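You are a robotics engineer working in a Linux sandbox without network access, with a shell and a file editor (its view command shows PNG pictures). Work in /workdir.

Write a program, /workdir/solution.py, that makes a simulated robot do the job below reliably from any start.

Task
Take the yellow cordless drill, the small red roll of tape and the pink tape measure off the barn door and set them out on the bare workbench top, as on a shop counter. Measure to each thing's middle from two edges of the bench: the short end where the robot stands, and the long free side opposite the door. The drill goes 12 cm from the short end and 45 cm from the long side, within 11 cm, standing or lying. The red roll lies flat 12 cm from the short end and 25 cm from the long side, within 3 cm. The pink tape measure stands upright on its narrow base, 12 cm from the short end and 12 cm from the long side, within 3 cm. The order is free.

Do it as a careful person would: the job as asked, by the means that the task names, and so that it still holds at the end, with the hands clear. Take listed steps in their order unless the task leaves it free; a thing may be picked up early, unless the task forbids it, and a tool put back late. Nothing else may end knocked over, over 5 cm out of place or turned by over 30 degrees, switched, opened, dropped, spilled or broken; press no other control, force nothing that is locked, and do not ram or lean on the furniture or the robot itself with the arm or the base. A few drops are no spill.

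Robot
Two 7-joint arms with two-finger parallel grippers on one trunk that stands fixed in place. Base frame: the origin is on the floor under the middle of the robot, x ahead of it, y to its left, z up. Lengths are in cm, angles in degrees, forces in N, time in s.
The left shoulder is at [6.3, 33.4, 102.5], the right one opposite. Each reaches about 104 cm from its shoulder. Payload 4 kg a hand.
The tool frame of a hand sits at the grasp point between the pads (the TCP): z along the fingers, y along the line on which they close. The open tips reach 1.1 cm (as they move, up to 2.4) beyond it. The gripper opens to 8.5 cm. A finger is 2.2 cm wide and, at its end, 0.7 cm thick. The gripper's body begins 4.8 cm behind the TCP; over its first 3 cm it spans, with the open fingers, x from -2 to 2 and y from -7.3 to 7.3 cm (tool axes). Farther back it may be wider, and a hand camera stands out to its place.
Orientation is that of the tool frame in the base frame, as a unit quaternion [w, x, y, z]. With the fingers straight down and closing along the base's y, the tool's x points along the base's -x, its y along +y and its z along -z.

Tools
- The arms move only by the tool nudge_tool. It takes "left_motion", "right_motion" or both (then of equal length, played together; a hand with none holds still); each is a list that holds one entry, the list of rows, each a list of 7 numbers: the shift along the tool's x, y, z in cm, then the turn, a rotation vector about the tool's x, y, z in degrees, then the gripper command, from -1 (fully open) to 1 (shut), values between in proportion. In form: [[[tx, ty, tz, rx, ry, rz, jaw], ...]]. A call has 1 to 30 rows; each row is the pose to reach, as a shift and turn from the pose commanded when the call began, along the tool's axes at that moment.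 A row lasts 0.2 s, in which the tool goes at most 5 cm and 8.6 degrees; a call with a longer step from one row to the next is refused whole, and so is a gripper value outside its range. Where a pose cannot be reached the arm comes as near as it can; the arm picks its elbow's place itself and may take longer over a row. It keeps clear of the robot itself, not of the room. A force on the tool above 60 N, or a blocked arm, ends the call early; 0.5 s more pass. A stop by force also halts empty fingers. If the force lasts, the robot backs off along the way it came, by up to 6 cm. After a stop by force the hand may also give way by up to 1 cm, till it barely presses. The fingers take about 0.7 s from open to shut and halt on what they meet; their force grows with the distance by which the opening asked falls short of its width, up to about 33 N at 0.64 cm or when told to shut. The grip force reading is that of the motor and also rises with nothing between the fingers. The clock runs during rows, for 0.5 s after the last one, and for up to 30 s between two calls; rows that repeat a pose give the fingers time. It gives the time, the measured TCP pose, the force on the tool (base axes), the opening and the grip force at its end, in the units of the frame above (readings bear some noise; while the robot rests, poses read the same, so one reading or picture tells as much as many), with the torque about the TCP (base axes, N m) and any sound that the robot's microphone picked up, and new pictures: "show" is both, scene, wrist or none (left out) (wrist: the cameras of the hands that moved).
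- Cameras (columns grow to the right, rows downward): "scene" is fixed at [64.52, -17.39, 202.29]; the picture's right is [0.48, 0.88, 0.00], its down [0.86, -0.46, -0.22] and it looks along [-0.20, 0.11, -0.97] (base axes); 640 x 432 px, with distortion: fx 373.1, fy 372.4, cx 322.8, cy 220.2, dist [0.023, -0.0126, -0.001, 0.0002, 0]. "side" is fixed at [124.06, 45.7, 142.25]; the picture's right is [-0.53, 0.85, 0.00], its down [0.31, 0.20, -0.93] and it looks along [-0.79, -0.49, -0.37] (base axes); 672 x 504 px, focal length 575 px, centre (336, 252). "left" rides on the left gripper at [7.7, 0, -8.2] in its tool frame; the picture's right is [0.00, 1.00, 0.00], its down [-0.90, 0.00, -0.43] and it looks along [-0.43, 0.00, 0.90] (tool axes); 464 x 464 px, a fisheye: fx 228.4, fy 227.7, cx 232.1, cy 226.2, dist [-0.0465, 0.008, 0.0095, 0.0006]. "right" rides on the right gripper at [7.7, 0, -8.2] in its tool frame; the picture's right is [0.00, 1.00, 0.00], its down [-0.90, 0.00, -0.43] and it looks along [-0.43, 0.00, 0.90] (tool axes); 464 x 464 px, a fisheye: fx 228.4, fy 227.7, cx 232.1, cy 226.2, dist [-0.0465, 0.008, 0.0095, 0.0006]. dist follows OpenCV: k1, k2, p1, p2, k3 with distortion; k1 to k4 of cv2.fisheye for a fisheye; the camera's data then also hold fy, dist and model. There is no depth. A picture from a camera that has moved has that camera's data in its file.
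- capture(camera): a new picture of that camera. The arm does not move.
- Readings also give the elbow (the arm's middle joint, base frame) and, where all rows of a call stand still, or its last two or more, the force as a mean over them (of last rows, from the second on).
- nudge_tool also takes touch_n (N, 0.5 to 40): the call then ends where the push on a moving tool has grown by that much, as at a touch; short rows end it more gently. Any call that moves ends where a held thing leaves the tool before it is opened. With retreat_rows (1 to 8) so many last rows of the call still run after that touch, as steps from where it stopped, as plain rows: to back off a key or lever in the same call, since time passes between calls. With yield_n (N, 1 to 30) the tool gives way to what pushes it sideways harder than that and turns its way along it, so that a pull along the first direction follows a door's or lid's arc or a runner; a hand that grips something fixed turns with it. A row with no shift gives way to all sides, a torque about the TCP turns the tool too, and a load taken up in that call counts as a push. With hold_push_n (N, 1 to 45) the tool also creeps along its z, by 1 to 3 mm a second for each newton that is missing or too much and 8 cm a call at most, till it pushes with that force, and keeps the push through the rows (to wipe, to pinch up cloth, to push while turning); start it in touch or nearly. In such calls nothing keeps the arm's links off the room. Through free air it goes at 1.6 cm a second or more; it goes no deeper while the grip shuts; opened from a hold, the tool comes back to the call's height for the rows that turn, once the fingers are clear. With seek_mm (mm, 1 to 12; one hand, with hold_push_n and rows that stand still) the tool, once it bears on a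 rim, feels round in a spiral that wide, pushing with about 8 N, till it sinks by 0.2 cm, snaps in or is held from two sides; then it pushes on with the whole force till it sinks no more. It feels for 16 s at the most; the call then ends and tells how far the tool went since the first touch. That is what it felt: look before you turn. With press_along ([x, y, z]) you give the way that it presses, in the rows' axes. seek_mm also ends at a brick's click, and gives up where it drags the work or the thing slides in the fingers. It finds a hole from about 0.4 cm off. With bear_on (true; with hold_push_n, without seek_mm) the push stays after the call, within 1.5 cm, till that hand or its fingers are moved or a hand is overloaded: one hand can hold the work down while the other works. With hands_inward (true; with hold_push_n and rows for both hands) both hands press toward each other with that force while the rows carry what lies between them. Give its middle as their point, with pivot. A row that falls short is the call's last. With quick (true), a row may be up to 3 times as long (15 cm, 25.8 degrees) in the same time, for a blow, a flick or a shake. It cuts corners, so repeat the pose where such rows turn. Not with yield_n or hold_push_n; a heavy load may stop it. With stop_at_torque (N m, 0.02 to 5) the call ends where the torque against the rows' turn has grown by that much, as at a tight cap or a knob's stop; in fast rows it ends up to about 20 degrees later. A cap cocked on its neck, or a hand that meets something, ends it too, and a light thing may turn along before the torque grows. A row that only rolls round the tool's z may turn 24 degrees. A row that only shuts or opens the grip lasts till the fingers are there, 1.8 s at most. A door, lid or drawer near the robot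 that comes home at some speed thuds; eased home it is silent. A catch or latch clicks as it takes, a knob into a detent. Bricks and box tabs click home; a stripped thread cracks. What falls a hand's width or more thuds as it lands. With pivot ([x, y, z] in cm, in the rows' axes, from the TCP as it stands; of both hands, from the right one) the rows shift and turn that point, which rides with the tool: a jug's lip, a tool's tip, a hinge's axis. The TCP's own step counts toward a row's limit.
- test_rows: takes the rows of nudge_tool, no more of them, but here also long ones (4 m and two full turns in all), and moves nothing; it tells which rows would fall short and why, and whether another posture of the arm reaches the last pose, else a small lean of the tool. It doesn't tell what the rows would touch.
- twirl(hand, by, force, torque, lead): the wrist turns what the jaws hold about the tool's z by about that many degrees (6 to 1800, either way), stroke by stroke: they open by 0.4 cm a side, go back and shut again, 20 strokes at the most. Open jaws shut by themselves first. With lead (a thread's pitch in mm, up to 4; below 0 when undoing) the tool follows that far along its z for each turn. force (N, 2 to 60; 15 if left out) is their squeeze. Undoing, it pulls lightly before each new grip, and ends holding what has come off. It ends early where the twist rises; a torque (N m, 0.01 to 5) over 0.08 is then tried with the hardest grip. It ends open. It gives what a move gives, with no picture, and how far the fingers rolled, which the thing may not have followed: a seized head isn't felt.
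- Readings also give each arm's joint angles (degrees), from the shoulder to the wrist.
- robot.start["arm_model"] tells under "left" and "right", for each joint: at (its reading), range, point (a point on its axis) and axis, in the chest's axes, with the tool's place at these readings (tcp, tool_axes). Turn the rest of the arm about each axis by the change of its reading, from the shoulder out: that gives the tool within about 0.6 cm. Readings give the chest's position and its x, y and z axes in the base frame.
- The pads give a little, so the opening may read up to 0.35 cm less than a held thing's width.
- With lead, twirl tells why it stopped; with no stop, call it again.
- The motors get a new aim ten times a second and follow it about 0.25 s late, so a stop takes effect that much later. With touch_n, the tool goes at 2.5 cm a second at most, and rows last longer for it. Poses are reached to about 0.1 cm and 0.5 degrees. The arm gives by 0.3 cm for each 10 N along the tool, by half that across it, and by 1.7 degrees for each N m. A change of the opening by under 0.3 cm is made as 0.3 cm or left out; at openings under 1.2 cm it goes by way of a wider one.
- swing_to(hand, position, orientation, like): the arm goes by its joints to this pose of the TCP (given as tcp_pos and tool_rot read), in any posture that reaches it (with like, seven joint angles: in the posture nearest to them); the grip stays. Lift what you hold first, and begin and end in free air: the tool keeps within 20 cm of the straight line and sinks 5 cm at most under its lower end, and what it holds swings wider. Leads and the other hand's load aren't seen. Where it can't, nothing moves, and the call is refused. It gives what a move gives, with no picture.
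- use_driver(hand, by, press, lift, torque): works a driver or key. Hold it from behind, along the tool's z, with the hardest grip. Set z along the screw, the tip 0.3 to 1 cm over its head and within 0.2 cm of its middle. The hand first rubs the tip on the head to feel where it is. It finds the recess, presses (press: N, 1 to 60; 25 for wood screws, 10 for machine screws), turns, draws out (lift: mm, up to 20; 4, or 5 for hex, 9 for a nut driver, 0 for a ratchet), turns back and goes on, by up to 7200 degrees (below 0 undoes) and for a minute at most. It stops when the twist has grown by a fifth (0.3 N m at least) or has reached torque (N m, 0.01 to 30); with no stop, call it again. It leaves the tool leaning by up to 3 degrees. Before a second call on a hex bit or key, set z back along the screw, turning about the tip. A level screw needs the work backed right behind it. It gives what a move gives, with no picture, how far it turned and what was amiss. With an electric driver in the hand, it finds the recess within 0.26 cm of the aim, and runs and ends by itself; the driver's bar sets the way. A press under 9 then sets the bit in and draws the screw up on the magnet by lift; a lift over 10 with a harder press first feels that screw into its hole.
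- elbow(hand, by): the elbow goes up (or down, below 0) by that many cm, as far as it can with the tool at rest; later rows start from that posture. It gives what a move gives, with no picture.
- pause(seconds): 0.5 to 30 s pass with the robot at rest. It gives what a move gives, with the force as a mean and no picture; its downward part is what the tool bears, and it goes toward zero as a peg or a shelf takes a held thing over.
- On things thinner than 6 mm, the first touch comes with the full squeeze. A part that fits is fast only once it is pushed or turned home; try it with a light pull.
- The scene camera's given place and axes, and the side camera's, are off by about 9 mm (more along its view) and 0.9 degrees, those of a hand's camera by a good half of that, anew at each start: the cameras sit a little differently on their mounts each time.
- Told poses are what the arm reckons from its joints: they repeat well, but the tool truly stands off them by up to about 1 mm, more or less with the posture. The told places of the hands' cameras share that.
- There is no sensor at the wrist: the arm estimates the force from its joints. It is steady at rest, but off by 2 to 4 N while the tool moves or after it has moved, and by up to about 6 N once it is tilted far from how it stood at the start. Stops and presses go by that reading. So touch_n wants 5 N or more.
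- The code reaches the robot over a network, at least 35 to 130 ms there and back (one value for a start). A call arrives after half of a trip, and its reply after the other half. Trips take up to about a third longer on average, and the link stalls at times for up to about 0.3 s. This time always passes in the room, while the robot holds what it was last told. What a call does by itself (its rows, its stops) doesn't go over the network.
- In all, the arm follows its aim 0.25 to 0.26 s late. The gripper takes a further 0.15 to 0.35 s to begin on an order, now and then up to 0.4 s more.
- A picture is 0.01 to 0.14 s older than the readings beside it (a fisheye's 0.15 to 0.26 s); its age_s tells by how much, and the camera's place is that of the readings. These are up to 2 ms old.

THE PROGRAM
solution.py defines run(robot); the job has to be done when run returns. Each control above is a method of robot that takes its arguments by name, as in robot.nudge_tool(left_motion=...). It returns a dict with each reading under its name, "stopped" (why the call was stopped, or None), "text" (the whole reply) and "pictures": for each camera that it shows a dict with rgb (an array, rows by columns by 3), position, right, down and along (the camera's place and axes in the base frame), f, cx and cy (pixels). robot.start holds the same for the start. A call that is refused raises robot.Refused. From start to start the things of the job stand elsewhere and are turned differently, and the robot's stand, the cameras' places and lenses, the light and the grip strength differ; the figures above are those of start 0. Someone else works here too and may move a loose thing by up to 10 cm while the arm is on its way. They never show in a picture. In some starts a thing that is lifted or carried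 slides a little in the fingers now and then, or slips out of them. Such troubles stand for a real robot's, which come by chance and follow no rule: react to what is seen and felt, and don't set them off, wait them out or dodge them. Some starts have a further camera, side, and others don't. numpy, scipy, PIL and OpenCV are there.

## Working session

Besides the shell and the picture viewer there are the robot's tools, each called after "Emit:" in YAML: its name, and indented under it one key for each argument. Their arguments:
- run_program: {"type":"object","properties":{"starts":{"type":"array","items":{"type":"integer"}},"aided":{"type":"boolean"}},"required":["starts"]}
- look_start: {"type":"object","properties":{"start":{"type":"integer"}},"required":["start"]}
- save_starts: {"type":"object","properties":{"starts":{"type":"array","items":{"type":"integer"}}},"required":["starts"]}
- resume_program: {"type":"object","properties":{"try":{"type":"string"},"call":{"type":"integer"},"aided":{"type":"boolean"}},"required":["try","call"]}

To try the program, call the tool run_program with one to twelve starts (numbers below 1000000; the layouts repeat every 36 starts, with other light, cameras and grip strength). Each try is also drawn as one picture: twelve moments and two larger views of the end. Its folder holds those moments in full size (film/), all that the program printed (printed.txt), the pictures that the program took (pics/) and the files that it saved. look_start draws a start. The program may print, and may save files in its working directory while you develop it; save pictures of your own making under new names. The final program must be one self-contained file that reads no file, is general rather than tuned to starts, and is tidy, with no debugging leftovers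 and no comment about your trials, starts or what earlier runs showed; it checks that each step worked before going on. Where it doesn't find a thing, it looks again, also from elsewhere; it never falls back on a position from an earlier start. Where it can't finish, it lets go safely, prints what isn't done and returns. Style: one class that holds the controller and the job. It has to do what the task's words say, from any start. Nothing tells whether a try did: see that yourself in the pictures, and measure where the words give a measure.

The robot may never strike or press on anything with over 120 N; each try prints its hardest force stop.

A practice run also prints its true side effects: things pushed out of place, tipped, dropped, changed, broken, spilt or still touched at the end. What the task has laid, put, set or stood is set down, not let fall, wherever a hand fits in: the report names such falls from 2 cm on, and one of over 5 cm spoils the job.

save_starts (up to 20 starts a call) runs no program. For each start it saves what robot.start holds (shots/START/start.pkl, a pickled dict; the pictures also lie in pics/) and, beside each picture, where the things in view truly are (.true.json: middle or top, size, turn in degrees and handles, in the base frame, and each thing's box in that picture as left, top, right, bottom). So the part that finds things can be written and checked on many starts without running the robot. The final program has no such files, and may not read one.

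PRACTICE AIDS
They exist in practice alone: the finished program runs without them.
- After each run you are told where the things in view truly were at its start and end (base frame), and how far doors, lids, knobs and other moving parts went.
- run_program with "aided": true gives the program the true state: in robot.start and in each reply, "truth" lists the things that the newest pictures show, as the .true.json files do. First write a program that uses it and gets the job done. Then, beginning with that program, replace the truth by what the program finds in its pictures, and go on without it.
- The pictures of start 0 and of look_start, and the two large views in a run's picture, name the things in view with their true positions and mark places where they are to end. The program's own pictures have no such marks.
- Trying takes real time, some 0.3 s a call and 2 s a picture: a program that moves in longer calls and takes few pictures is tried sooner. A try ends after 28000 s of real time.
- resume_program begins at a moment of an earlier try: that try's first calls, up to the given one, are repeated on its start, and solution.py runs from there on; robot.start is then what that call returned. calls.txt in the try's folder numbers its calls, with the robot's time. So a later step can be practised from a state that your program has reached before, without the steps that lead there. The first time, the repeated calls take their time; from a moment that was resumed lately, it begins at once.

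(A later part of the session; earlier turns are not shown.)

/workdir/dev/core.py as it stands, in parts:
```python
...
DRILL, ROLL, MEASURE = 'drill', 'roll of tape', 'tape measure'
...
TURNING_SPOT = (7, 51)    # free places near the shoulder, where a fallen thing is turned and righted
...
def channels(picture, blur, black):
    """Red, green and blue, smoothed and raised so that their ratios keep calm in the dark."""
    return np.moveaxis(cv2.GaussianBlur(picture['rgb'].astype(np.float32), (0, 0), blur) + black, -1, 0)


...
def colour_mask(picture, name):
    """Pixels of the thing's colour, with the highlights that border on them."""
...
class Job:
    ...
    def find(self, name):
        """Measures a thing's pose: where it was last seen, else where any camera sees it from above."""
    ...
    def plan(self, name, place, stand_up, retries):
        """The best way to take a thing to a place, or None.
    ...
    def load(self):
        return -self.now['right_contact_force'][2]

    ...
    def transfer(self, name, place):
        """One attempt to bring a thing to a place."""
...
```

View /workdir/tmp/sheet.png

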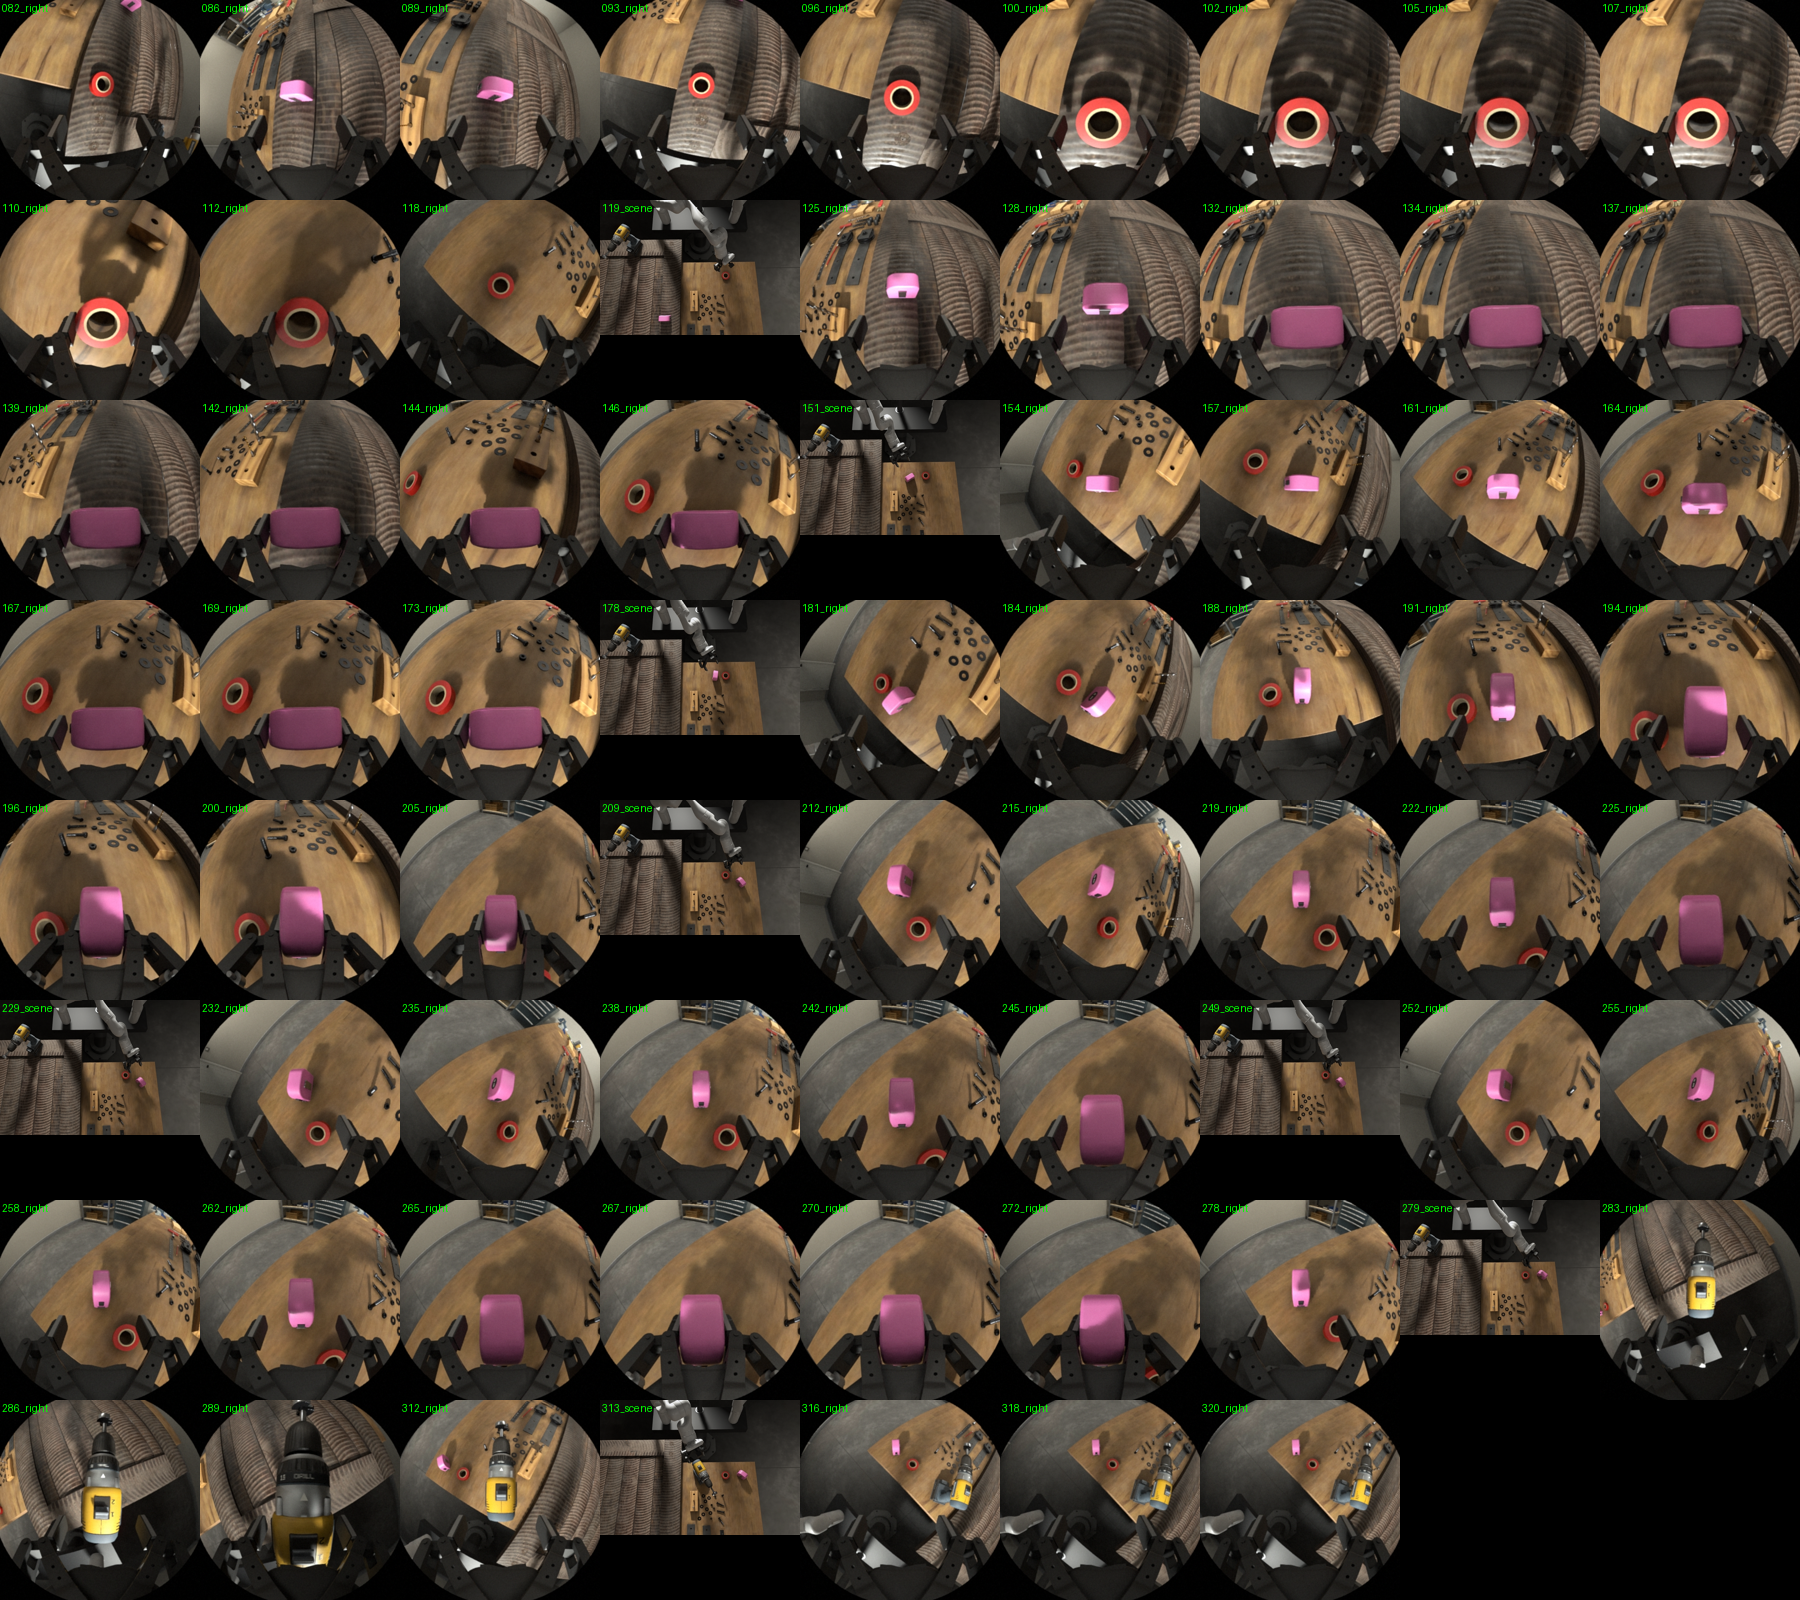

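```bash
cd /workdir && cat > tmp/m1.py <<'E'
import sys,numpy as np
sys.path.insert(0,'dev')
import core as c
from PIL import Image
d=sys.argv[1]; name={'t':c.MEASURE,'r':c.ROLL,'d':c.DRILL}[sys.argv[2]]
out=[]
for k in sys.argv[3:]:
    rgb=np.array(Image.open(f'{d}/pics/{k}_right.png').convert('RGB'))
    p=dict(rgb=rgb); m=c.colour_mask(p,name)
    r,g,b=c.channels(p,0.8,6)
    sl=np.s_[270:330,215:250]
    print(k,'area',m.sum(),'rgb',rgb[sl].mean((0,1)).round(),'a',np.log(r/g)[sl].mean().round(2),'b',np.log(b/g)[sl].mean().round(2))
    o=rgb.copy(); o[m]=(0,255,0)
    out.append(np.vstack([rgb,o])[:,100:364])
Image.fromarray(np.hstack(out)).save('tmp/a.png')
E
python3 tmp/m1.py runs/016_start1001 t 222 225 242 245 265; sed -n 195,235p runs/016_start1001/calls.txt | tr '\n' ';'
```

```text
222 area 6164 rgb [133.  86.  89.] a 0.36 b -0.13
225 area 15501 rgb [123.  65.  92.] a 0.6 b 0.32
242 area 6258 rgb [141.  90.  95.] a 0.37 b -0.1
245 area 15582 rgb [129.  69.  96.] a 0.6 b 0.32
265 area 15450 rgb [124.  66.  92.] a 0.6 b 0.32
195 319.3 s capture;196 321.3 s nudge_tool;197 322.9 s nudge_tool;198 325.8 s nudge_tool;199 325.9 s capture;200 330.3 s swing_to;201 331.4 s pause;202 331.4 s capture;203 336.0 s swing_to;204 337.0 s pause;205 337.1 s capture;206 340.4 s swing_to;207 341.4 s pause;208 341.5 s capture;209 345.0 s nudge_tool;210 346.0 s pause;211 346.1 s capture;212 349.4 s nudge_tool;213 350.4 s pause;214 350.5 s capture;215 352.5 s nudge_tool;216 354.1 s nudge_tool;217 357.0 s nudge_tool;218 357.1 s capture;219 361.6 s swing_to;220 362.6 s pause;221 362.6 s capture;222 367.2 s swing_to;223 368.2 s pause;224 368.2 s capture;225 371.7 s swing_to;226 372.7 s pause;227 372.8 s capture;228 376.2 s nudge_tool;229 377.2 s pause;230 377.2 s capture;231 380.8 s nudge_tool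;232 381.8 s pause;233 381.8 s capture;234 384.1 s nudge_tool;235 384.1 s capture;
```

View /workdir/tmp/a.png

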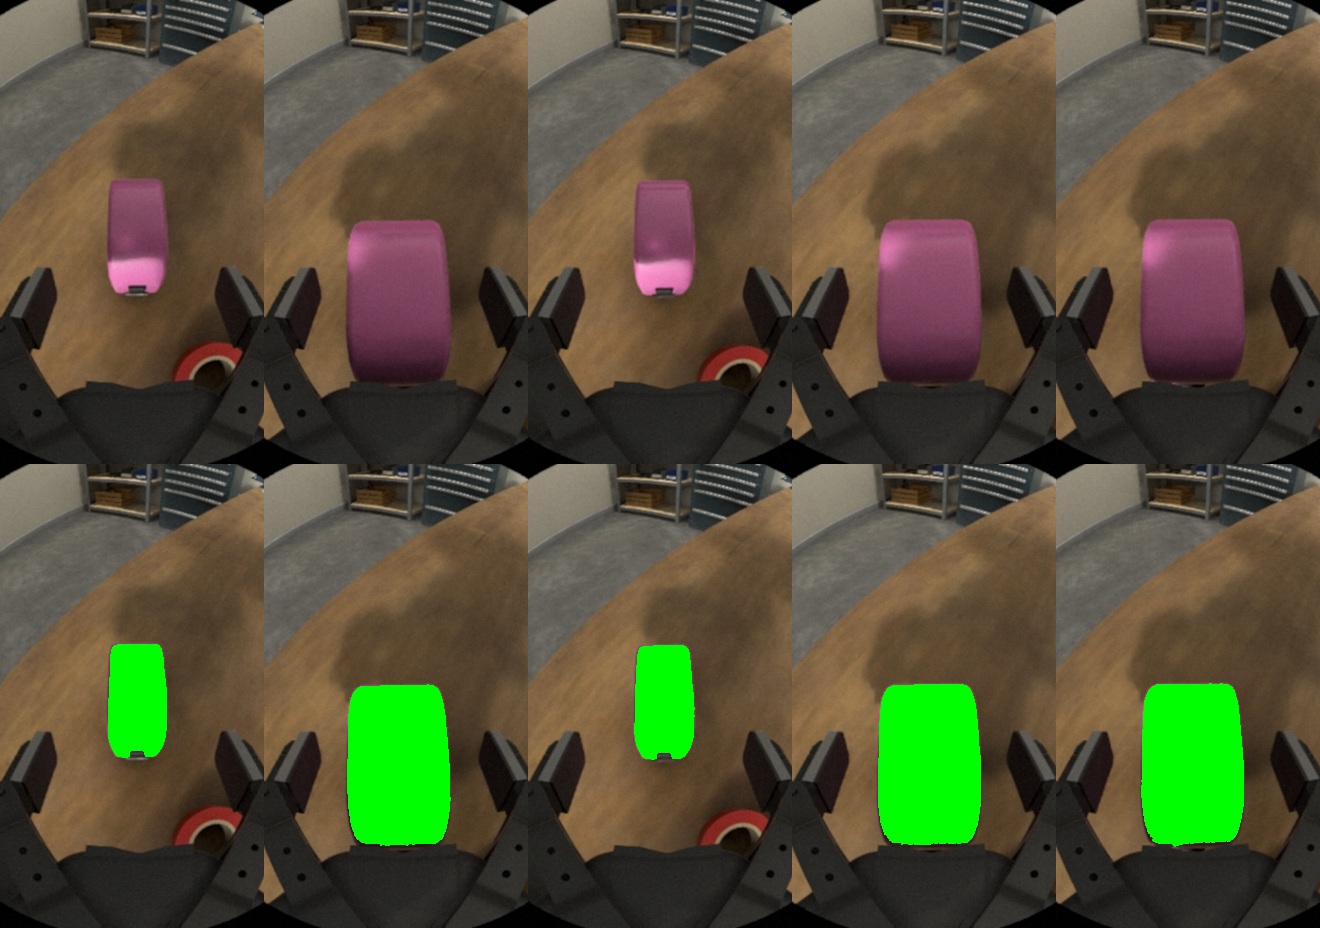

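```bash
cd /workdir && cp solution.py dev/final_v1.py && cat > solution.py <<'E'
def run(robot):
    print({k: robot.start[k] for k in ('right_gripper_width', 'right_grasp_force', 'right_tcp_pos')})
E
sed -n 160,196p runs/016_start1001/calls.txt | tr '\n' ';'
```

```text
160 266.9 s capture;161 271.0 s nudge_tool;162 272.1 s pause;163 272.1 s capture;164 275.5 s nudge_tool;165 276.6 s pause;166 276.6 s capture;167 278.6 s nudge_tool;168 278.6 s capture;169 279.7 s nudge_tool;170 281.2 s pause;171 281.2 s capture;172 284.4 s nudge_tool;173 285.6 s nudge_tool;174 287.1 s pause;175 287.9 s nudge_tool;176 287.9 s capture;177 289.7 s nudge_tool;178 291.2 s nudge_tool;179 294.2 s nudge_tool;180 294.2 s capture;181 299.1 s swing_to;182 300.2 s pause;183 300.2 s capture;184 304.7 s swing_to;185 305.7 s pause;186 305.8 s capture;187 309.1 s swing_to;188 310.1 s pause;189 310.2 s capture;190 313.5 s nudge_tool;191 314.6 s pause;192 314.6 s capture;193 318.2 s nudge_tool;194 319.2 s pause;195 319.3 s capture;196 321.3 s nudge_tool;
```

Emit:
resume_program:
  try: "runs/016_start1001"
  call: 196

```text
start 1001: the program ran to its end; ended at 322 s after 0 calls; force stops 0; side effects: none; picture: runs/017_start1001/film.png
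truly, at the start (base frame, cm): cordless drill middle [39.8, -29.1, 105.4], turned 112.0 degrees; workbench top top [149.0, 15.6, 86.0], turned 90.0 degrees; insulating tape middle [56.5, -21.0, 91.3], turned -133.0 degrees; tape measure middle [96.7, -24.8, 93.9], turned 90.0 degrees; drill gear slider middle [39.4, -29.2, 116.2], slid to 0.0 (shut 0.0, open 1.2); drill direction switch middle [40.0, -28.5, 108.9], slid to 0.5 (shut -0.5, open 0.5); drill clutch collar middle [46.5, -26.4, 112.6], turned to 0.0 degrees (shut 0.0, open 240.0); drill trigger middle [41.4, -28.5, 106.7], slid to -0.0 (shut 0.0, open 0.9); drill chuck middle [50.0, -24.9, 112.6], turned to -0.0 degrees (shut 0.0, open 360.0); chuck sleeve middle [50.2, -24.9, 112.6], turned to 0.0 degrees (shut 0.0, open 180.0); 35 mm Forstner bit middle [54.2, -23.3, 112.6], turned 112.0 degrees; black battery pack release key middle [44.8, -27.1, 95.3], turned to -0.0 degrees (shut 0.0, open 9.0); black battery pack middle [40.5, -28.8, 93.0], turned 112.0 degrees
truly, at the end (base frame, cm): cordless drill middle [41.6, -51.9, 105.4], turned 63.0 degrees; workbench top top [149.0, 15.6, 86.0], turned 90.0 degrees; insulating tape middle [65.4, 20.5, 86.9], turned -104.0 degrees; tape measure middle [72.5, 13.8, 89.5], turned -172.0 degrees; hex bolt middle [81.2, 16.8, 88.8], turned 107.0 degrees; hex nut middle [81.8, 11.2, 86.4], turned 90.0 degrees; hex bolt middle [87.6, 14.8, 86.6], turned 161.0 degrees; hex bolt middle [92.9, 14.8, 86.6], turned -7.0 degrees; flat washer middle [82.8, 6.4, 86.1], turned 101.0 degrees; hex nut middle [88.1, 8.2, 86.4], turned 113.0 degrees; hex nut middle [90.6, 9.9, 86.4], turned 136.0 degrees; flat washer middle [81.2, 2.1, 86.1], turned 90.0 degrees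; flat washer middle [85.3, 3.6, 86.1], turned 112.0 degrees; hex bolt middle [99.6, 14.8, 86.6], turned 127.0 degrees; flat washer middle [93.9, 7.2, 86.1], turned 145.0 degrees; flat washer middle [91.1, 4.6, 86.1], turned 134.0 degrees
truly, parts that move: drill gear slider slides from 0 (shut) to 12 (open) mm: 0 at the start, 0 to 0 on the way, 0 at the end; drill direction switch slides from -5 (shut) to 5 (open) mm: 5 at the start, 5 to 5 on the way, 5 at the end; drill clutch collar turns from 0 (shut) to 240 (open) degrees: 0 at the start, 0 to 0 on the way, 0 at the end; drill trigger slides from 0 (shut) to 9 (open) mm: -0 at the start, -0 to -0 on the way, -0 at the end; drill chuck turns from 0 (shut) to 360 (open) degrees: -0 at the start, -0 to -0 on the way, -0 at the end; chuck sleeve turns from 0 (shut) to 180 (open) degrees: 0 at the start, 0 to 0 on the way, 0 at the end; black battery pack release key turns from 0 (shut) to 9 (open) degrees: -0 at the start, -0 to -0 on the way, -0 at the end
{'right_gripper_width': 0.0, 'right_grasp_force': 20.2, 'right_tcp_pos': [71.76, 31.23, 89.88]}
```

Emit:
resume_program:
  try: "runs/016_start1001"
  call: 234

```text
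start 1001: the program ran to its end; ended at 385 s after 0 calls; force stops 0; side effects: none; picture: runs/018_start1001/film.png
truly, at the start (base frame, cm): cordless drill middle [39.8, -29.1, 105.4], turned 112.0 degrees; workbench top top [149.0, 15.6, 86.0], turned 90.0 degrees; insulating tape middle [56.5, -21.0, 91.3], turned -133.0 degrees; tape measure middle [96.7, -24.8, 93.9], turned 90.0 degrees; drill gear slider middle [39.4, -29.2, 116.2], slid to 0.0 (shut 0.0, open 1.2); drill direction switch middle [40.0, -28.5, 108.9], slid to 0.5 (shut -0.5, open 0.5); drill clutch collar middle [46.5, -26.4, 112.6], turned to 0.0 degrees (shut 0.0, open 240.0); drill trigger middle [41.4, -28.5, 106.7], slid to -0.0 (shut 0.0, open 0.9); drill chuck middle [50.0, -24.9, 112.6], turned to -0.0 degrees (shut 0.0, open 360.0); chuck sleeve middle [50.2, -24.9, 112.6], turned to 0.0 degrees (shut 0.0, open 180.0); 35 mm Forstner bit middle [54.2, -23.3, 112.6], turned 112.0 degrees; black battery pack release key middle [44.8, -27.1, 95.3], turned to -0.0 degrees (shut 0.0, open 9.0); black battery pack middle [40.5, -28.8, 93.0], turned 112.0 degrees
truly, at the end (base frame, cm): cordless drill middle [41.6, -51.9, 105.4], turned 63.0 degrees; workbench top top [149.0, 15.6, 86.0], turned 90.0 degrees; insulating tape middle [65.4, 20.5, 86.9], turned -104.0 degrees; tape measure middle [72.5, 13.8, 89.5], turned -172.0 degrees; hex bolt middle [81.2, 16.8, 88.8], turned 107.0 degrees; hex nut middle [81.8, 11.2, 86.4], turned 90.0 degrees; hex bolt middle [87.6, 14.8, 86.6], turned 161.0 degrees; hex bolt middle [92.9, 14.8, 86.6], turned -7.0 degrees; flat washer middle [82.8, 6.4, 86.1], turned 101.0 degrees; hex nut middle [88.1, 8.2, 86.4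], turned 113.0 degrees; hex nut middle [90.6, 9.9, 86.4], turned 136.0 degrees; flat washer middle [81.2, 2.1, 86.1], turned 90.0 degrees; flat washer middle [85.3, 3.6, 86.1], turned 112.0 degrees; hex bolt middle [99.6, 14.8, 86.6], turned 127.0 degrees; flat washer middle [93.9, 7.2, 86.1], turned 145.0 degrees; flat washer middle [91.1, 4.6, 86.1], turned 134.0 degrees
truly, parts that move: drill gear slider slides from 0 (shut) to 12 (open) mm: 0 at the start, 0 to 0 on the way, 0 at the end; drill direction switch slides from -5 (shut) to 5 (open) mm: 5 at the start, 5 to 5 on the way, 5 at the end; drill clutch collar turns from 0 (shut) to 240 (open) degrees: 0 at the start, 0 to 0 on the way, 0 at the end; drill trigger slides from 0 (shut) to 9 (open) mm: -0 at the start, -0 to -0 on the way, -0 at the end; drill chuck turns from 0 (shut) to 360 (open) degrees: -0 at the start, -0 to -0 on the way, -0 at the end; chuck sleeve turns from 0 (shut) to 180 (open) degrees: 0 at the start, 0 to 0 on the way, 0 at the end; black battery pack release key turns from 0 (shut) to 9 (open) degrees: -0 at the start, -0 to -0 on the way, -0 at the end
{'right_gripper_width': 0.0, 'right_grasp_force': 20.2, 'right_tcp_pos': [71.76, 31.16, 89.88]}
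```

```bash
cd /workdir && cp dev/final_v1.py solution.py && cat dev/tail.py | head -80; grep -h -E "grip" runs/013_start73/log.txt | head -5 | cut -c1-220
```

```text
# ---- development only ----
def run(robot):
    import sys, pickle, time, traceback
    real = sys.stdout
    sys.stdout = open('log.txt', 'w', buffering=1)
    np.set_printoptions(precision=2, suppress=True, linewidth=200)
    shots, truth, depth = [], {}, [0]
    names = {DRILL: 'cordless drill', ROLL: 'insulating tape', MEASURE: 'tape measure'}

    class Proxy:
        Refused, start = robot.Refused, robot.start
        calls = 0
        def __getattr__(self, key):
            def call(**kw):
                Proxy.calls += 1
                try:
                    r = getattr(robot, key)(**kw)
                except robot.Refused as e:
                    print(' ' * depth[0], 'REFUSED', key, e); raise
                for t in r.get('truth') or []: truth[t['name']] = t
                if key == 'capture':
                    shots.append(dict(tag=tag[-1] if tag else '', cam=kw['camera'], pic=r['pictures'][kw['camera']], pose=job.pose(), truth=r.get('truth'), width=job.now['right_gripper_width'], mount=job.mount, frame=(job.corner, job.bench_yaw), things=dict(job.things)))
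                elif key != 'pause':
                    extra = [l for l in r['text'].split('\n') if l and not l.startswith(('left_', 'right_', 'chest', 'time_s', 'truth', 'right joints', 'stopped in'))]
                    p = np.array(r['right_tcp_pos'])
                    print(' ' * depth[0], f"#{Proxy.calls} {key[:5]} t={r['time_s']:.1f} uvz={np.r_[job.uv(p), p[2]]} F={r['right_contact_force']} w={r['right_gripper_width']} q={np.round(r['right_joint angles']).astype(int).tolist()}", 'STOP ' + r['stopped'] if r['stopped'] else '', extra or '')
                return r
            return call

    tag, first = [], []
    job = Job(Proxy())

    def state(name):
        if name not in job.things: return ''
        m, a = job.things[name]; t = truth.get(names[name])
        text = f"uvz={np.r_[job.uv(m), m[2]]} yaw={heading(a[:, 0]):.1f} up={a[2, 2]:.2f}"
        if t: text += f" err={(m - t['centre'] - UP * 7.2 * (name == DRILL)) @ a} dyaw={wrap(heading(a[:, 0]) - t['yaw'] + 90 * (name == DRILL)):.1f} ttilt={t['tilt']}"
        return text

    def trace(key, enter):
        inner = getattr(job, key)
        def outer(*a, **k):
            label = key + ' ' + ' '.join(str(x) for x in a if isinstance(x, (str, bool, tuple, float, int)) and not (isinstance(x, tuple) and isinstance(x[0], np.ndarray)))
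            if enter: print(' ' * depth[0] + label)
            depth[0] += 1; tag.append(label); t0 = time.process_time()
            r = inner(*a, **k)
            depth[0] -= 1; tag.pop()
            out = r
            if key in ('fit',):
                if tag[-1].startswith('confirm'): print(' ' * depth[0] + f"misfit {r[0]:.3f} whole {a[1][0]['whole'].mean():.2f}")
                return r
            if key == 'recognise': out = f"{r[0]:.3f} marks {job.wrong_marks(a[0], a[1], *r[1:])} views {len(a[1])}"
            if key == 'choose' and r: out = {k: np.round(v, 1).tolist() for k, v in r.items()}
            if key == 'legs': out = [(len(w), bool(e), np.r_[job.uv(w[-1][0]), w[-1][0][2]].round(1).tolist()) for w, e in r]
            if key == 'carry': first.clear()
            if key == 'held_edges':
                first.append(r); out = first[0] @ r
            if key in ('held_edges', 'overlap'): out = f"{out:.2f}" + (' LOW' if out <= .6 else '')
            if key == 'survey': out = (r, job.mount, job.corner, job.bench_yaw)
            print(' ' * depth[0] + f"<{label} pic{len(shots) - 1} {time.process_time() - t0:.1f}s: {out}", state(a[0]) if a and key in ('find', 'confirm', 'carry', 'held_edges', 'overlap', 'transfer') else '')
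            return r
        setattr(job, key, outer)

    if 'sabotage' in globals(): sabotage(job, robot)
    for key in ('review', 'survey', 'find', 'transfer', 'approach', 'carry', 'let_go', 'get_across'): trace(key, True)
    for key in ('recognise', 'confirm', 'choose', 'legs', 'held_edges', 'overlap', 'fit', 'suppose'): trace(key, False)
    try:
        job.run()
    except Exception:
        traceback.print_exc(file=sys.stdout); traceback.print_exc(file=real)
    finally:
        pickle.dump(shots, open('shots.pkl', 'wb'))
        print('missing', [n for n in GOALS if not job.done(n)], 't', job.now['time_s'], file=real)
```

```bash
cd /workdir && python3 - <<'E'
import glob,re,collections
W=collections.defaultdict(list)
for f in sorted(glob.glob('runs/0*_start*/log.txt')):
    L=open(f).read().split('\n'); pw=None
    for i,l in enumerate(L):
        m=re.search(r"<choose (drill|roll of tape|tape measure).*'width': ([0-9.]+)",l)
        if m: pw=(m.group(1),float(m.group(2)))
        if re.match(r'\s*carry ',l) and pw:
            m=re.search(r' w=([0-9.]+)',L[i+1])
            if m: W[pw].append(float(m.group(1)))
for k,v in W.items(): print(k,len(v),sorted(collections.Counter(round(x,1) for x in v).items()))
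E
```

```text
('drill', 6.8) 66 [(6.8, 66)]
('tape measure', 7.6) 50 [(7.5, 9), (7.6, 40), (7.7, 1)]
('roll of tape', 6.1) 31 [(6.0, 8), (6.1, 9), (6.2, 14)]
('roll of tape', 6.2) 4 [(1.9, 1), (6.0, 2), (6.1, 1)]
```

```bash
cd /workdir && cat > dev/sab3.py <<'E'

def sabotage(job, robot):
    review, grasps, first = job.review, job.grasps, [1]
    def staged():
        if first:
            first.clear()
            job.grasps = lambda name: (g for g in grasps(name) if g[3] < 5)
            for place in ((18, 14), (12, 10), (17, 13), (12, 12)):
                if MEASURE not in job.known: job.find(MEASURE)
                print('STAGED narrow grasp')
                job.transfer(MEASURE, place)
            job.grasps = grasps
        return review()
    job.review = staged
E
cat dev/core.py dev/sab3.py dev/tail.py > solution.py
```

```text
(no output)
```

Emit:
run_program:
  starts: [27,1001]
  aided: true

```text
start 27: the program ran to its end; ended at 286 s after 165 calls; force stops 0; side effects: none; picture: runs/019_start27/film.png
truly, at the start (base frame, cm): cordless drill middle [39.7, -34.1, 105.4], turned 112.0 degrees; insulating tape middle [69.0, -30.0, 91.3], turned -42.0 degrees; tape measure middle [81.0, -28.7, 93.9], turned 90.0 degrees; drill gear slider middle [39.4, -34.3, 116.2], slid to 0.0 (shut 0.0, open 1.2); drill clutch collar middle [46.5, -31.4, 112.6], turned to 0.0 degrees (shut 0.0, open 240.0); drill direction switch middle [40.0, -33.5, 108.9], slid to 0.5 (shut -0.5, open 0.5); drill chuck middle [50.0, -30.0, 112.6], turned to -0.0 degrees (shut 0.0, open 360.0); chuck sleeve middle [50.2, -29.9, 112.6], turned to 0.0 degrees (shut 0.0, open 180.0); drill trigger middle [41.4, -33.5, 106.7], slid to -0.0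 (shut 0.0, open 0.9); 35 mm Forstner bit middle [54.2, -28.3, 112.6], turned 112.0 degrees; black battery pack release key middle [44.7, -32.1, 95.3], turned to -0.0 degrees (shut 0.0, open 9.0); black battery pack middle [40.5, -33.8, 93.0], turned 112.0 degrees
truly, at the end (base frame, cm): cordless drill middle [65.7, -5.3, 101.0], turned 115.0 degrees; workbench top top [149.0, 10.5, 86.0], turned 90.0 degrees; insulating tape middle [65.9, 15.0, 86.9], turned -6.0 degrees; tape measure middle [65.9, 28.0, 89.5], turned 137.0 degrees; drill gear slider middle [65.4, -5.4, 111.8], slid to 0.0 (shut 0.0, open 1.2); drill direction switch middle [65.9, -4.6, 104.5], slid to 0.5 (shut -0.5, open 0.5); drill clutch collar middle [72.3, -2.2, 108.2], turned to 0.0 degrees (shut 0.0, open 240.0); drill trigger middle [67.3, -4.5, 102.3], slid to -0.0 (shut 0.0, open 0.9); drill chuck middle [75.8, -0.6, 108.2], turned to 0.0 degrees (shut 0.0, open 360.0); chuck sleeve middle [75.9, -0.5, 108.2], turned to 0.0 degrees (shut 0.0, open 180.0); 35 mm Forstner bit middle [79.8, 1.3, 108.2], turned 115.0 degrees; black battery pack release key middle [70.6, -3.0, 90.9], turned to -0.0 degrees (shut 0.0, open 9.0); black battery pack middle [66.5, -4.9, 88.6], turned 115.0 degrees
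truly, parts that move: drill gear slider slides from 0 (shut) to 12 (open) mm: 0 at the start, 0 to 0 on the way, 0 at the end; drill clutch collar turns from 0 (shut) to 240 (open) degrees: 0 at the start, 0 to 0 on the way, 0 at the end; drill direction switch slides from -5 (shut) to 5 (open) mm: 5 at the start, 5 to 5 on the way, 5 at the end; drill chuck turns from 0 (shut) to 360 (open) degrees: -0 at the start, -0 to -0 on the way, 0 at the end; chuck sleeve turns from 0 (shut) to 180 (open) degrees: 0 at the start, 0 to 0 on the way, 0 at the end; drill trigger slides from 0 (shut) to 9 (open) mm: -0 at the start, -0 to -0 on the way, -0 at the end; black battery pack release key turns from 0 (shut) to 9 (open) degrees: -0 at the start, -0 to -0 on the way, -0 at the end
missing [] t 285.6

start 1001: the program ran to its end; ended at 359 s after 214 calls; force stops 0; side effects: none; picture: runs/019_start1001/film.png
truly, at the start (base frame, cm): cordless drill middle [39.8, -29.1, 105.4], turned 112.0 degrees; workbench top top [149.0, 15.6, 86.0], turned 90.0 degrees; insulating tape middle [56.5, -21.0, 91.3], turned -133.0 degrees; tape measure middle [96.7, -24.8, 93.9], turned 90.0 degrees; drill gear slider middle [39.4, -29.2, 116.2], slid to 0.0 (shut 0.0, open 1.2); drill direction switch middle [40.0, -28.5, 108.9], slid to 0.5 (shut -0.5, open 0.5); drill clutch collar middle [46.5, -26.4, 112.6], turned to 0.0 degrees (shut 0.0, open 240.0); drill trigger middle [41.4, -28.5, 106.7], slid to -0.0 (shut 0.0, open 0.9); drill chuck middle [50.0, -24.9, 112.6], turned to -0.0 degrees (shut 0.0, open 360.0); chuck sleeve middle [50.2, -24.9, 112.6], turned to 0.0 degrees (shut 0.0, open 180.0); 35 mm Forstner bit middle [54.2, -23.3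, 112.6], turned 112.0 degrees; black battery pack release key middle [44.8, -27.1, 95.3], turned to -0.0 degrees (shut 0.0, open 9.0); black battery pack middle [40.5, -28.8, 93.0], turned 112.0 degrees
truly, at the end (base frame, cm): cordless drill middle [65.6, -0.2, 101.0], turned 119.0 degrees; workbench top top [149.0, 15.6, 86.0], turned 90.0 degrees; insulating tape middle [65.7, 20.0, 86.9], turned -101.0 degrees; tape measure middle [65.7, 33.1, 89.5], turned 139.0 degrees; drill gear slider middle [65.3, -0.4, 111.8], slid to 0.0 (shut 0.0, open 1.2); drill direction switch middle [65.8, 0.5, 104.5], slid to 0.5 (shut -0.5, open 0.5); drill clutch collar middle [72.0, 3.4, 108.2], turned to 0.0 degrees (shut 0.0, open 240.0); drill trigger middle [67.1, 0.7, 102.3], slid to -0.0 (shut 0.0, open 0.9); drill chuck middle [75.3, 5.3, 108.2], turned to -0.0 degrees (shut 0.0, open 360.0); chuck sleeve middle [75.4, 5.3, 108.2], turned to 0.0 degrees (shut 0.0, open 180.0); 35 mm Forstner bit middle [79.2, 7.5, 108.2], turned 119.0 degrees; black battery pack release key middle [70.3, 2.5, 90.9], turned to -0.0 degrees (shut 0.0, open 9.0); black battery pack middle [66.4, 0.2, 88.6], turned 119.0 degrees
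truly, parts that move: drill gear slider slides from 0 (shut) to 12 (open) mm: 0 at the start, 0 to 0 on the way, 0 at the end; drill direction switch slides from -5 (shut) to 5 (open) mm: 5 at the start, 5 to 5 on the way, 5 at the end; drill clutch collar turns from 0 (shut) to 240 (open) degrees: 0 at the start, 0 to 0 on the way, 0 at the end; drill trigger slides from 0 (shut) to 9 (open) mm: -0 at the start, -0 to -0 on the way, -0 at the end; drill chuck turns from 0 (shut) to 360 (open) degrees: -0 at the start, -0 to -0 on the way, -0 at the end; chuck sleeve turns from 0 (shut) to 180 (open) degrees: 0 at the start, 0 to 0 on the way, 0 at the end; black battery pack release key turns from 0 (shut) to 9 (open) degrees: -0 at the start, -0 to -0 on the way, -0 at the end
missing [] t 358.5
```

```bash
cd /workdir && cp dev/final_v1.py solution.py; for d in runs/019_*; do echo $d; sed -n '/STAGED/,$p' $d/log.txt | grep -E -A1 "STAGED|<choose|^ *carry|<carry|<transfer" | grep -E "STAGED|choose|nudge.*w=|<carry|<transfer" | sed -E 's/q=\[.*\]//' | cut -c1-230; done
```

```text
runs/019_start1001
STAGED narrow grasp
  <choose tape measure (18, 14) pic61 0.4s: None 
 <transfer tape measure (18, 14) pic61 0.4s: None uvz=[11.82 11.71 89.53] yaw=138.0 up=1.00 err=[ 0.17 -0.13  0.03] dyaw=-1.0 ttilt=0
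STAGED narrow grasp
  <choose tape measure (12, 10) pic61 0.4s: None 
 <transfer tape measure (12, 10) pic61 0.4s: None uvz=[11.82 11.71 89.53] yaw=138.0 up=1.00 err=[ 0.17 -0.13  0.03] dyaw=-1.0 ttilt=0
STAGED narrow grasp
  <choose tape measure (17, 13) pic61 0.5s: None 
 <transfer tape measure (17, 13) pic61 0.5s: None uvz=[11.82 11.71 89.53] yaw=138.0 up=1.00 err=[ 0.17 -0.13  0.03] dyaw=-1.0 ttilt=0
STAGED narrow grasp
  <choose tape measure (12, 12) pic61 0.5s: None 
 <transfer tape measure (12, 12) pic61 0.5s: None uvz=[11.82 11.71 89.53] yaw=138.0 up=1.00 err=[ 0.17 -0.13  0.03] dyaw=-1.0 ttilt=0
runs/019_start27
STAGED narrow grasp
  <choose tape measure (18, 14) pic47 0.5s: None 
 <transfer tape measure (18, 14) pic47 0.5s: None uvz=[12.13 11.73 89.51] yaw=136.2 up=1.00 err=[ 0.18 -0.25  0.01] dyaw=-0.8 ttilt=0
STAGED narrow grasp
  <choose tape measure (12, 10) pic47 0.5s: None 
 <transfer tape measure (12, 10) pic47 0.5s: None uvz=[12.13 11.73 89.51] yaw=136.2 up=1.00 err=[ 0.18 -0.25  0.01] dyaw=-0.8 ttilt=0
STAGED narrow grasp
  <choose tape measure (17, 13) pic47 0.4s: None 
 <transfer tape measure (17, 13) pic47 0.4s: None uvz=[12.13 11.73 89.51] yaw=136.2 up=1.00 err=[ 0.18 -0.25  0.01] dyaw=-0.8 ttilt=0
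STAGED narrow grasp
  <choose tape measure (12, 12) pic47 0.5s: None 
 <transfer tape measure (12, 12) pic47 0.5s: None uvz=[12.13 11.73 89.51] yaw=136.2 up=1.00 err=[ 0.18 -0.25  0.01] dyaw=-0.8 ttilt=0
```

```bash
cd /workdir && cat > dev/sab3.py <<'E'

def sabotage(job, robot):
    transfer, grasps, first = job.transfer, job.grasps, [1]
    def staged(name, place):
        if name == MEASURE and first:
            first.clear()
            transfer(MEASURE, (12, 48))
            job.grasps = lambda name: (g for g in grasps(name) if g[3] < 5)
            for spot in ((14, 42), (10, 47), (14, 40), (16, 15), (12, 12)):
                if MEASURE not in job.known: job.find(MEASURE)
                print('STAGED narrow grasp')
                transfer(MEASURE, spot)
            job.grasps = grasps
            return
        return transfer(name, place)
    job.transfer = staged
E
cat dev/core.py dev/sab3.py dev/tail.py > solution.py
```

```text
(no output)
```

Emit:
run_program:
  starts: [27,1001]
  aided: true

```text
start 27: the program ran to its end; ended at 367 s after 221 calls; force stops 0; side effects: none; picture: runs/020_start27/film.png
truly, at the start (base frame, cm): cordless drill middle [39.7, -34.1, 105.4], turned 112.0 degrees; insulating tape middle [69.0, -30.0, 91.3], turned -42.0 degrees; tape measure middle [81.0, -28.7, 93.9], turned 90.0 degrees; drill gear slider middle [39.4, -34.3, 116.2], slid to 0.0 (shut 0.0, open 1.2); drill clutch collar middle [46.5, -31.4, 112.6], turned to 0.0 degrees (shut 0.0, open 240.0); drill direction switch middle [40.0, -33.5, 108.9], slid to 0.5 (shut -0.5, open 0.5); drill chuck middle [50.0, -30.0, 112.6], turned to -0.0 degrees (shut 0.0, open 360.0); chuck sleeve middle [50.2, -29.9, 112.6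], turned to 0.0 degrees (shut 0.0, open 180.0); drill trigger middle [41.4, -33.5, 106.7], slid to -0.0 (shut 0.0, open 0.9); 35 mm Forstner bit middle [54.2, -28.3, 112.6], turned 112.0 degrees; black battery pack release key middle [44.7, -32.1, 95.3], turned to -0.0 degrees (shut 0.0, open 9.0); black battery pack middle [40.5, -33.8, 93.0], turned 112.0 degrees
truly, at the end (base frame, cm): cordless drill middle [65.5, -5.2, 101.0], turned 115.0 degrees; workbench top top [149.0, 10.5, 86.0], turned 90.0 degrees; insulating tape middle [65.8, 15.0, 86.9], turned -9.0 degrees; tape measure middle [65.7, 27.9, 89.5], turned 137.0 degrees; drill gear slider middle [65.2, -5.3, 111.8], slid to 0.0 (shut 0.0, open 1.2); drill direction switch middle [65.7, -4.6, 104.5], slid to 0.5 (shut -0.5, open 0.5); drill clutch collar middle [72.1, -2.2, 108.2], turned to 0.0 degrees (shut 0.0, open 240.0); drill trigger middle [67.1, -4.5, 102.3], slid to -0.0 (shut 0.0, open 0.9); drill chuck middle [75.6, -0.5, 108.2], turned to 0.0 degrees (shut 0.0, open 360.0); chuck sleeve middle [75.7, -0.5, 108.2], turned to 0.0 degrees (shut 0.0, open 180.0); 35 mm Forstner bit middle [79.6, 1.3, 108.2], turned 115.0 degrees; black battery pack release key middle [70.4, -2.9, 90.9], turned to -0.0 degrees (shut 0.0, open 9.0); black battery pack middle [66.3, -4.8, 88.6], turned 115.0 degrees
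truly, parts that move: drill gear slider slides from 0 (shut) to 12 (open) mm: 0 at the start, 0 to 0 on the way, 0 at the end; drill clutch collar turns from 0 (shut) to 240 (open) degrees: 0 at the start, 0 to 0 on the way, 0 at the end; drill direction switch slides from -5 (shut) to 5 (open) mm: 5 at the start, 5 to 5 on the way, 5 at the end; drill chuck turns from 0 (shut) to 360 (open) degrees: -0 at the start, -0 to -0 on the way, 0 at the end; chuck sleeve turns from 0 (shut) to 180 (open) degrees: 0 at the start, 0 to 0 on the way, 0 at the end; drill trigger slides from 0 (shut) to 9 (open) mm: -0 at the start, -0 to -0 on the way, -0 at the end; black battery pack release key turns from 0 (shut) to 9 (open) degrees: -0 at the start, -0 to -0 on the way, -0 at the end
missing [] t 367.2

start 1001: the program ran to its end; ended at 353 s after 206 calls; force stops 0; side effects: none; picture: runs/020_start1001/film.png
truly, at the start (base frame, cm): cordless drill middle [39.8, -29.1, 105.4], turned 112.0 degrees; workbench top top [149.0, 15.6, 86.0], turned 90.0 degrees; insulating tape middle [56.5, -21.0, 91.3], turned -133.0 degrees; tape measure middle [96.7, -24.8, 93.9], turned 90.0 degrees; drill gear slider middle [39.4, -29.2, 116.2], slid to 0.0 (shut 0.0, open 1.2); drill direction switch middle [40.0, -28.5, 108.9], slid to 0.5 (shut -0.5, open 0.5); drill clutch collar middle [46.5, -26.4, 112.6], turned to 0.0 degrees (shut 0.0, open 240.0); drill trigger middle [41.4, -28.5, 106.7], slid to -0.0 (shut 0.0, open 0.9); drill chuck middle [50.0, -24.9, 112.6], turned to -0.0 degrees (shut 0.0, open 360.0); chuck sleeve middle [50.2, -24.9, 112.6], turned to 0.0 degrees (shut 0.0, open 180.0); 35 mm Forstner bit middle [54.2, -23.3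, 112.6], turned 112.0 degrees; black battery pack release key middle [44.8, -27.1, 95.3], turned to -0.0 degrees (shut 0.0, open 9.0); black battery pack middle [40.5, -28.8, 93.0], turned 112.0 degrees
truly, at the end (base frame, cm): cordless drill middle [65.4, -0.3, 101.0], turned 119.0 degrees; workbench top top [149.0, 15.6, 86.0], turned 90.0 degrees; insulating tape middle [65.6, 20.0, 86.9], turned -105.0 degrees; tape measure middle [65.7, 33.0, 89.5], turned 139.0 degrees; drill gear slider middle [65.1, -0.4, 111.8], slid to 0.0 (shut 0.0, open 1.2); drill direction switch middle [65.5, 0.4, 104.5], slid to 0.5 (shut -0.5, open 0.5); drill clutch collar middle [71.7, 3.3, 108.2], turned to 0.0 degrees (shut 0.0, open 240.0); drill trigger middle [66.9, 0.6, 102.3], slid to -0.0 (shut 0.0, open 0.9); drill chuck middle [75.1, 5.2, 108.2], turned to -0.0 degrees (shut 0.0, open 360.0); chuck sleeve middle [75.2, 5.2, 108.2], turned to 0.0 degrees (shut 0.0, open 180.0); 35 mm Forstner bit middle [79.0, 7.3, 108.2], turned 119.0 degrees; black battery pack release key middle [70.1, 2.4, 90.9], turned to -0.0 degrees (shut 0.0, open 9.0); black battery pack middle [66.1, 0.2, 88.6], turned 119.0 degrees
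truly, parts that move: drill gear slider slides from 0 (shut) to 12 (open) mm: 0 at the start, 0 to 0 on the way, 0 at the end; drill direction switch slides from -5 (shut) to 5 (open) mm: 5 at the start, 5 to 5 on the way, 5 at the end; drill clutch collar turns from 0 (shut) to 240 (open) degrees: 0 at the start, 0 to 0 on the way, 0 at the end; drill trigger slides from 0 (shut) to 9 (open) mm: -0 at the start, -0 to -0 on the way, -0 at the end; drill chuck turns from 0 (shut) to 360 (open) degrees: -0 at the start, -0 to -0 on the way, -0 at the end; chuck sleeve turns from 0 (shut) to 180 (open) degrees: 0 at the start, 0 to 0 on the way, 0 at the end; black battery pack release key turns from 0 (shut) to 9 (open) degrees: -0 at the start, -0 to -0 on the way, -0 at the end
missing [] t 353.1
```

```bash
cd /workdir && cp dev/final_v1.py solution.py; for d in runs/020_*; do echo $d; sed -n '/STAGED/,$p' $d/log.txt | awk '/STAGED/{print} /<choose tape/{print} /^ *carry tape/{getline; print} /<carry tape/{print} /LOW/{print} /STOP/{print}' | sed -E 's/q=\[.*\]//' | cut -c1-210; done
```

```text
runs/020_start1001
STAGED narrow grasp
 <choose tape measure (14, 42) pic35 0.5s: None 
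STAGED narrow grasp
 <choose tape measure (10, 47) pic35 0.5s: None 
STAGED narrow grasp
 <choose tape measure (14, 40) pic35 0.5s: None 
STAGED narrow grasp
 <choose tape measure (16, 15) pic35 0.4s: None 
STAGED narrow grasp
 <choose tape measure (12, 12) pic35 0.4s: None 
 <choose tape measure (12, 12) pic35 0.1s: {'cost': 55.2, 'place': [12, 12], 'yaw': -4.4, 'tilt': 45, 'point': [93.0, -20.2, 94.3], 'width': 7.6, 'pitch': 0.0, 'twist': 0} 
   #123 nudge t=214.7 uvz=[39.19 65.32 94.3 ] F=[-1.0, 1.1, 3.1] w=7.55   
 <carry tape measure pic42 0.2s: False uvz=[13.1  49.32 92.69] yaw=109.4 up=1.00 err=[-0.27 -0.69  3.17] dyaw=-2.6 ttilt=0
   #133 nudge t=226.7 uvz=[13.17 49.24 92.99] F=[-1.9, 2.3, 1.0] w=6.96  STOP stopped in row 5 (right hand): the force on the tool changed by as much as was asked; the commanded pose now lies on the row's line,
 <choose tape measure (12, 12) pic45 0.1s: {'cost': 51.7, 'place': [12, 12], 'yaw': 21.9, 'tilt': 45, 'point': [66.4, -3.8, 89.9], 'width': 7.6, 'pitch': 0.0, 'twist': 0} 
   #152 nudge t=258.3 uvz=[12.61 48.91 89.93] F=[-2.8, 1.5, 0.3] w=7.55   
 <carry tape measure pic53 0.3s: True uvz=[11.98 12.06 90.58] yaw=137.8 up=1.00 err=[-0.02 -0.14  0.38] dyaw=-1.2 ttilt=2
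runs/020_start27
STAGED narrow grasp
 <choose tape measure (14, 42) pic50 0.5s: None 
STAGED narrow grasp
 <choose tape measure (10, 47) pic50 0.5s: None 
STAGED narrow grasp
 <choose tape measure (14, 40) pic50 0.5s: None 
STAGED narrow grasp
 <choose tape measure (16, 15) pic50 0.5s: None 
STAGED narrow grasp
 <choose tape measure (12, 12) pic50 0.5s: None 
 <choose tape measure (12, 12) pic50 0.1s: {'cost': 40.3, 'place': [12, 12], 'yaw': 23.6, 'tilt': 40, 'point': [65.8, -7.6, 89.9], 'width': 7.6, 'pitch': 0.3, 'twist': 0} 
   #166 nudge t=269.6 uvz=[11.88 47.64 89.93] F=[0.3, 0.4, 1.6] w=7.55   
 <carry tape measure pic58 0.3s: True uvz=[11.99 12.04 90.58] yaw=135.9 up=1.00 err=[ 0.03 -0.15  0.08] dyaw=-1.1 ttilt=0
```

```bash
cd /workdir && python3 - <<'E'
import json,glob
f=sorted(glob.glob('shots/*/pics/*scene.true.json')+glob.glob('shots/*/*scene*.true.json'))[0]
d=json.load(open(f)); d=d if isinstance(d,list) else d.get('things',d)
print([t for t in d if t['name']=='tape measure'])
E
cat > dev/sab3.py <<'E'

def sabotage(job, robot):
    transfer, first = job.transfer, [1]
    def staged(name, place):
        if name == MEASURE and first:
            first.clear()
            transfer(MEASURE, (10, 48))
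            choose = job.choose
            job.choose = lambda name, place: job.plan(name, place, False, 0)
            if MEASURE not in job.known: job.find(MEASURE)
            transfer(MEASURE, TURNING_SPOT)
            job.choose = choose
            for spot in ((14, 42), (16, 36), (18, 12), (12, 16), (12, 12)):
                if MEASURE not in job.known: job.find(MEASURE)
                print('STAGED narrow grasp')
                transfer(MEASURE, spot)
            return
        return transfer(name, place)
    job.transfer = staged
E
cat dev/core.py dev/sab3.py dev/tail.py > solution.py
```

```text
[{'name': 'tape measure', 'centre': [53.6, -19.2, 93.9], 'size': [7.6, 3.8, 7.0], 'yaw': 90.0, 'tilt': 0, 'foot_top_z': [90.4, 97.4], 'box': [286, 261, 314, 283]}]
```

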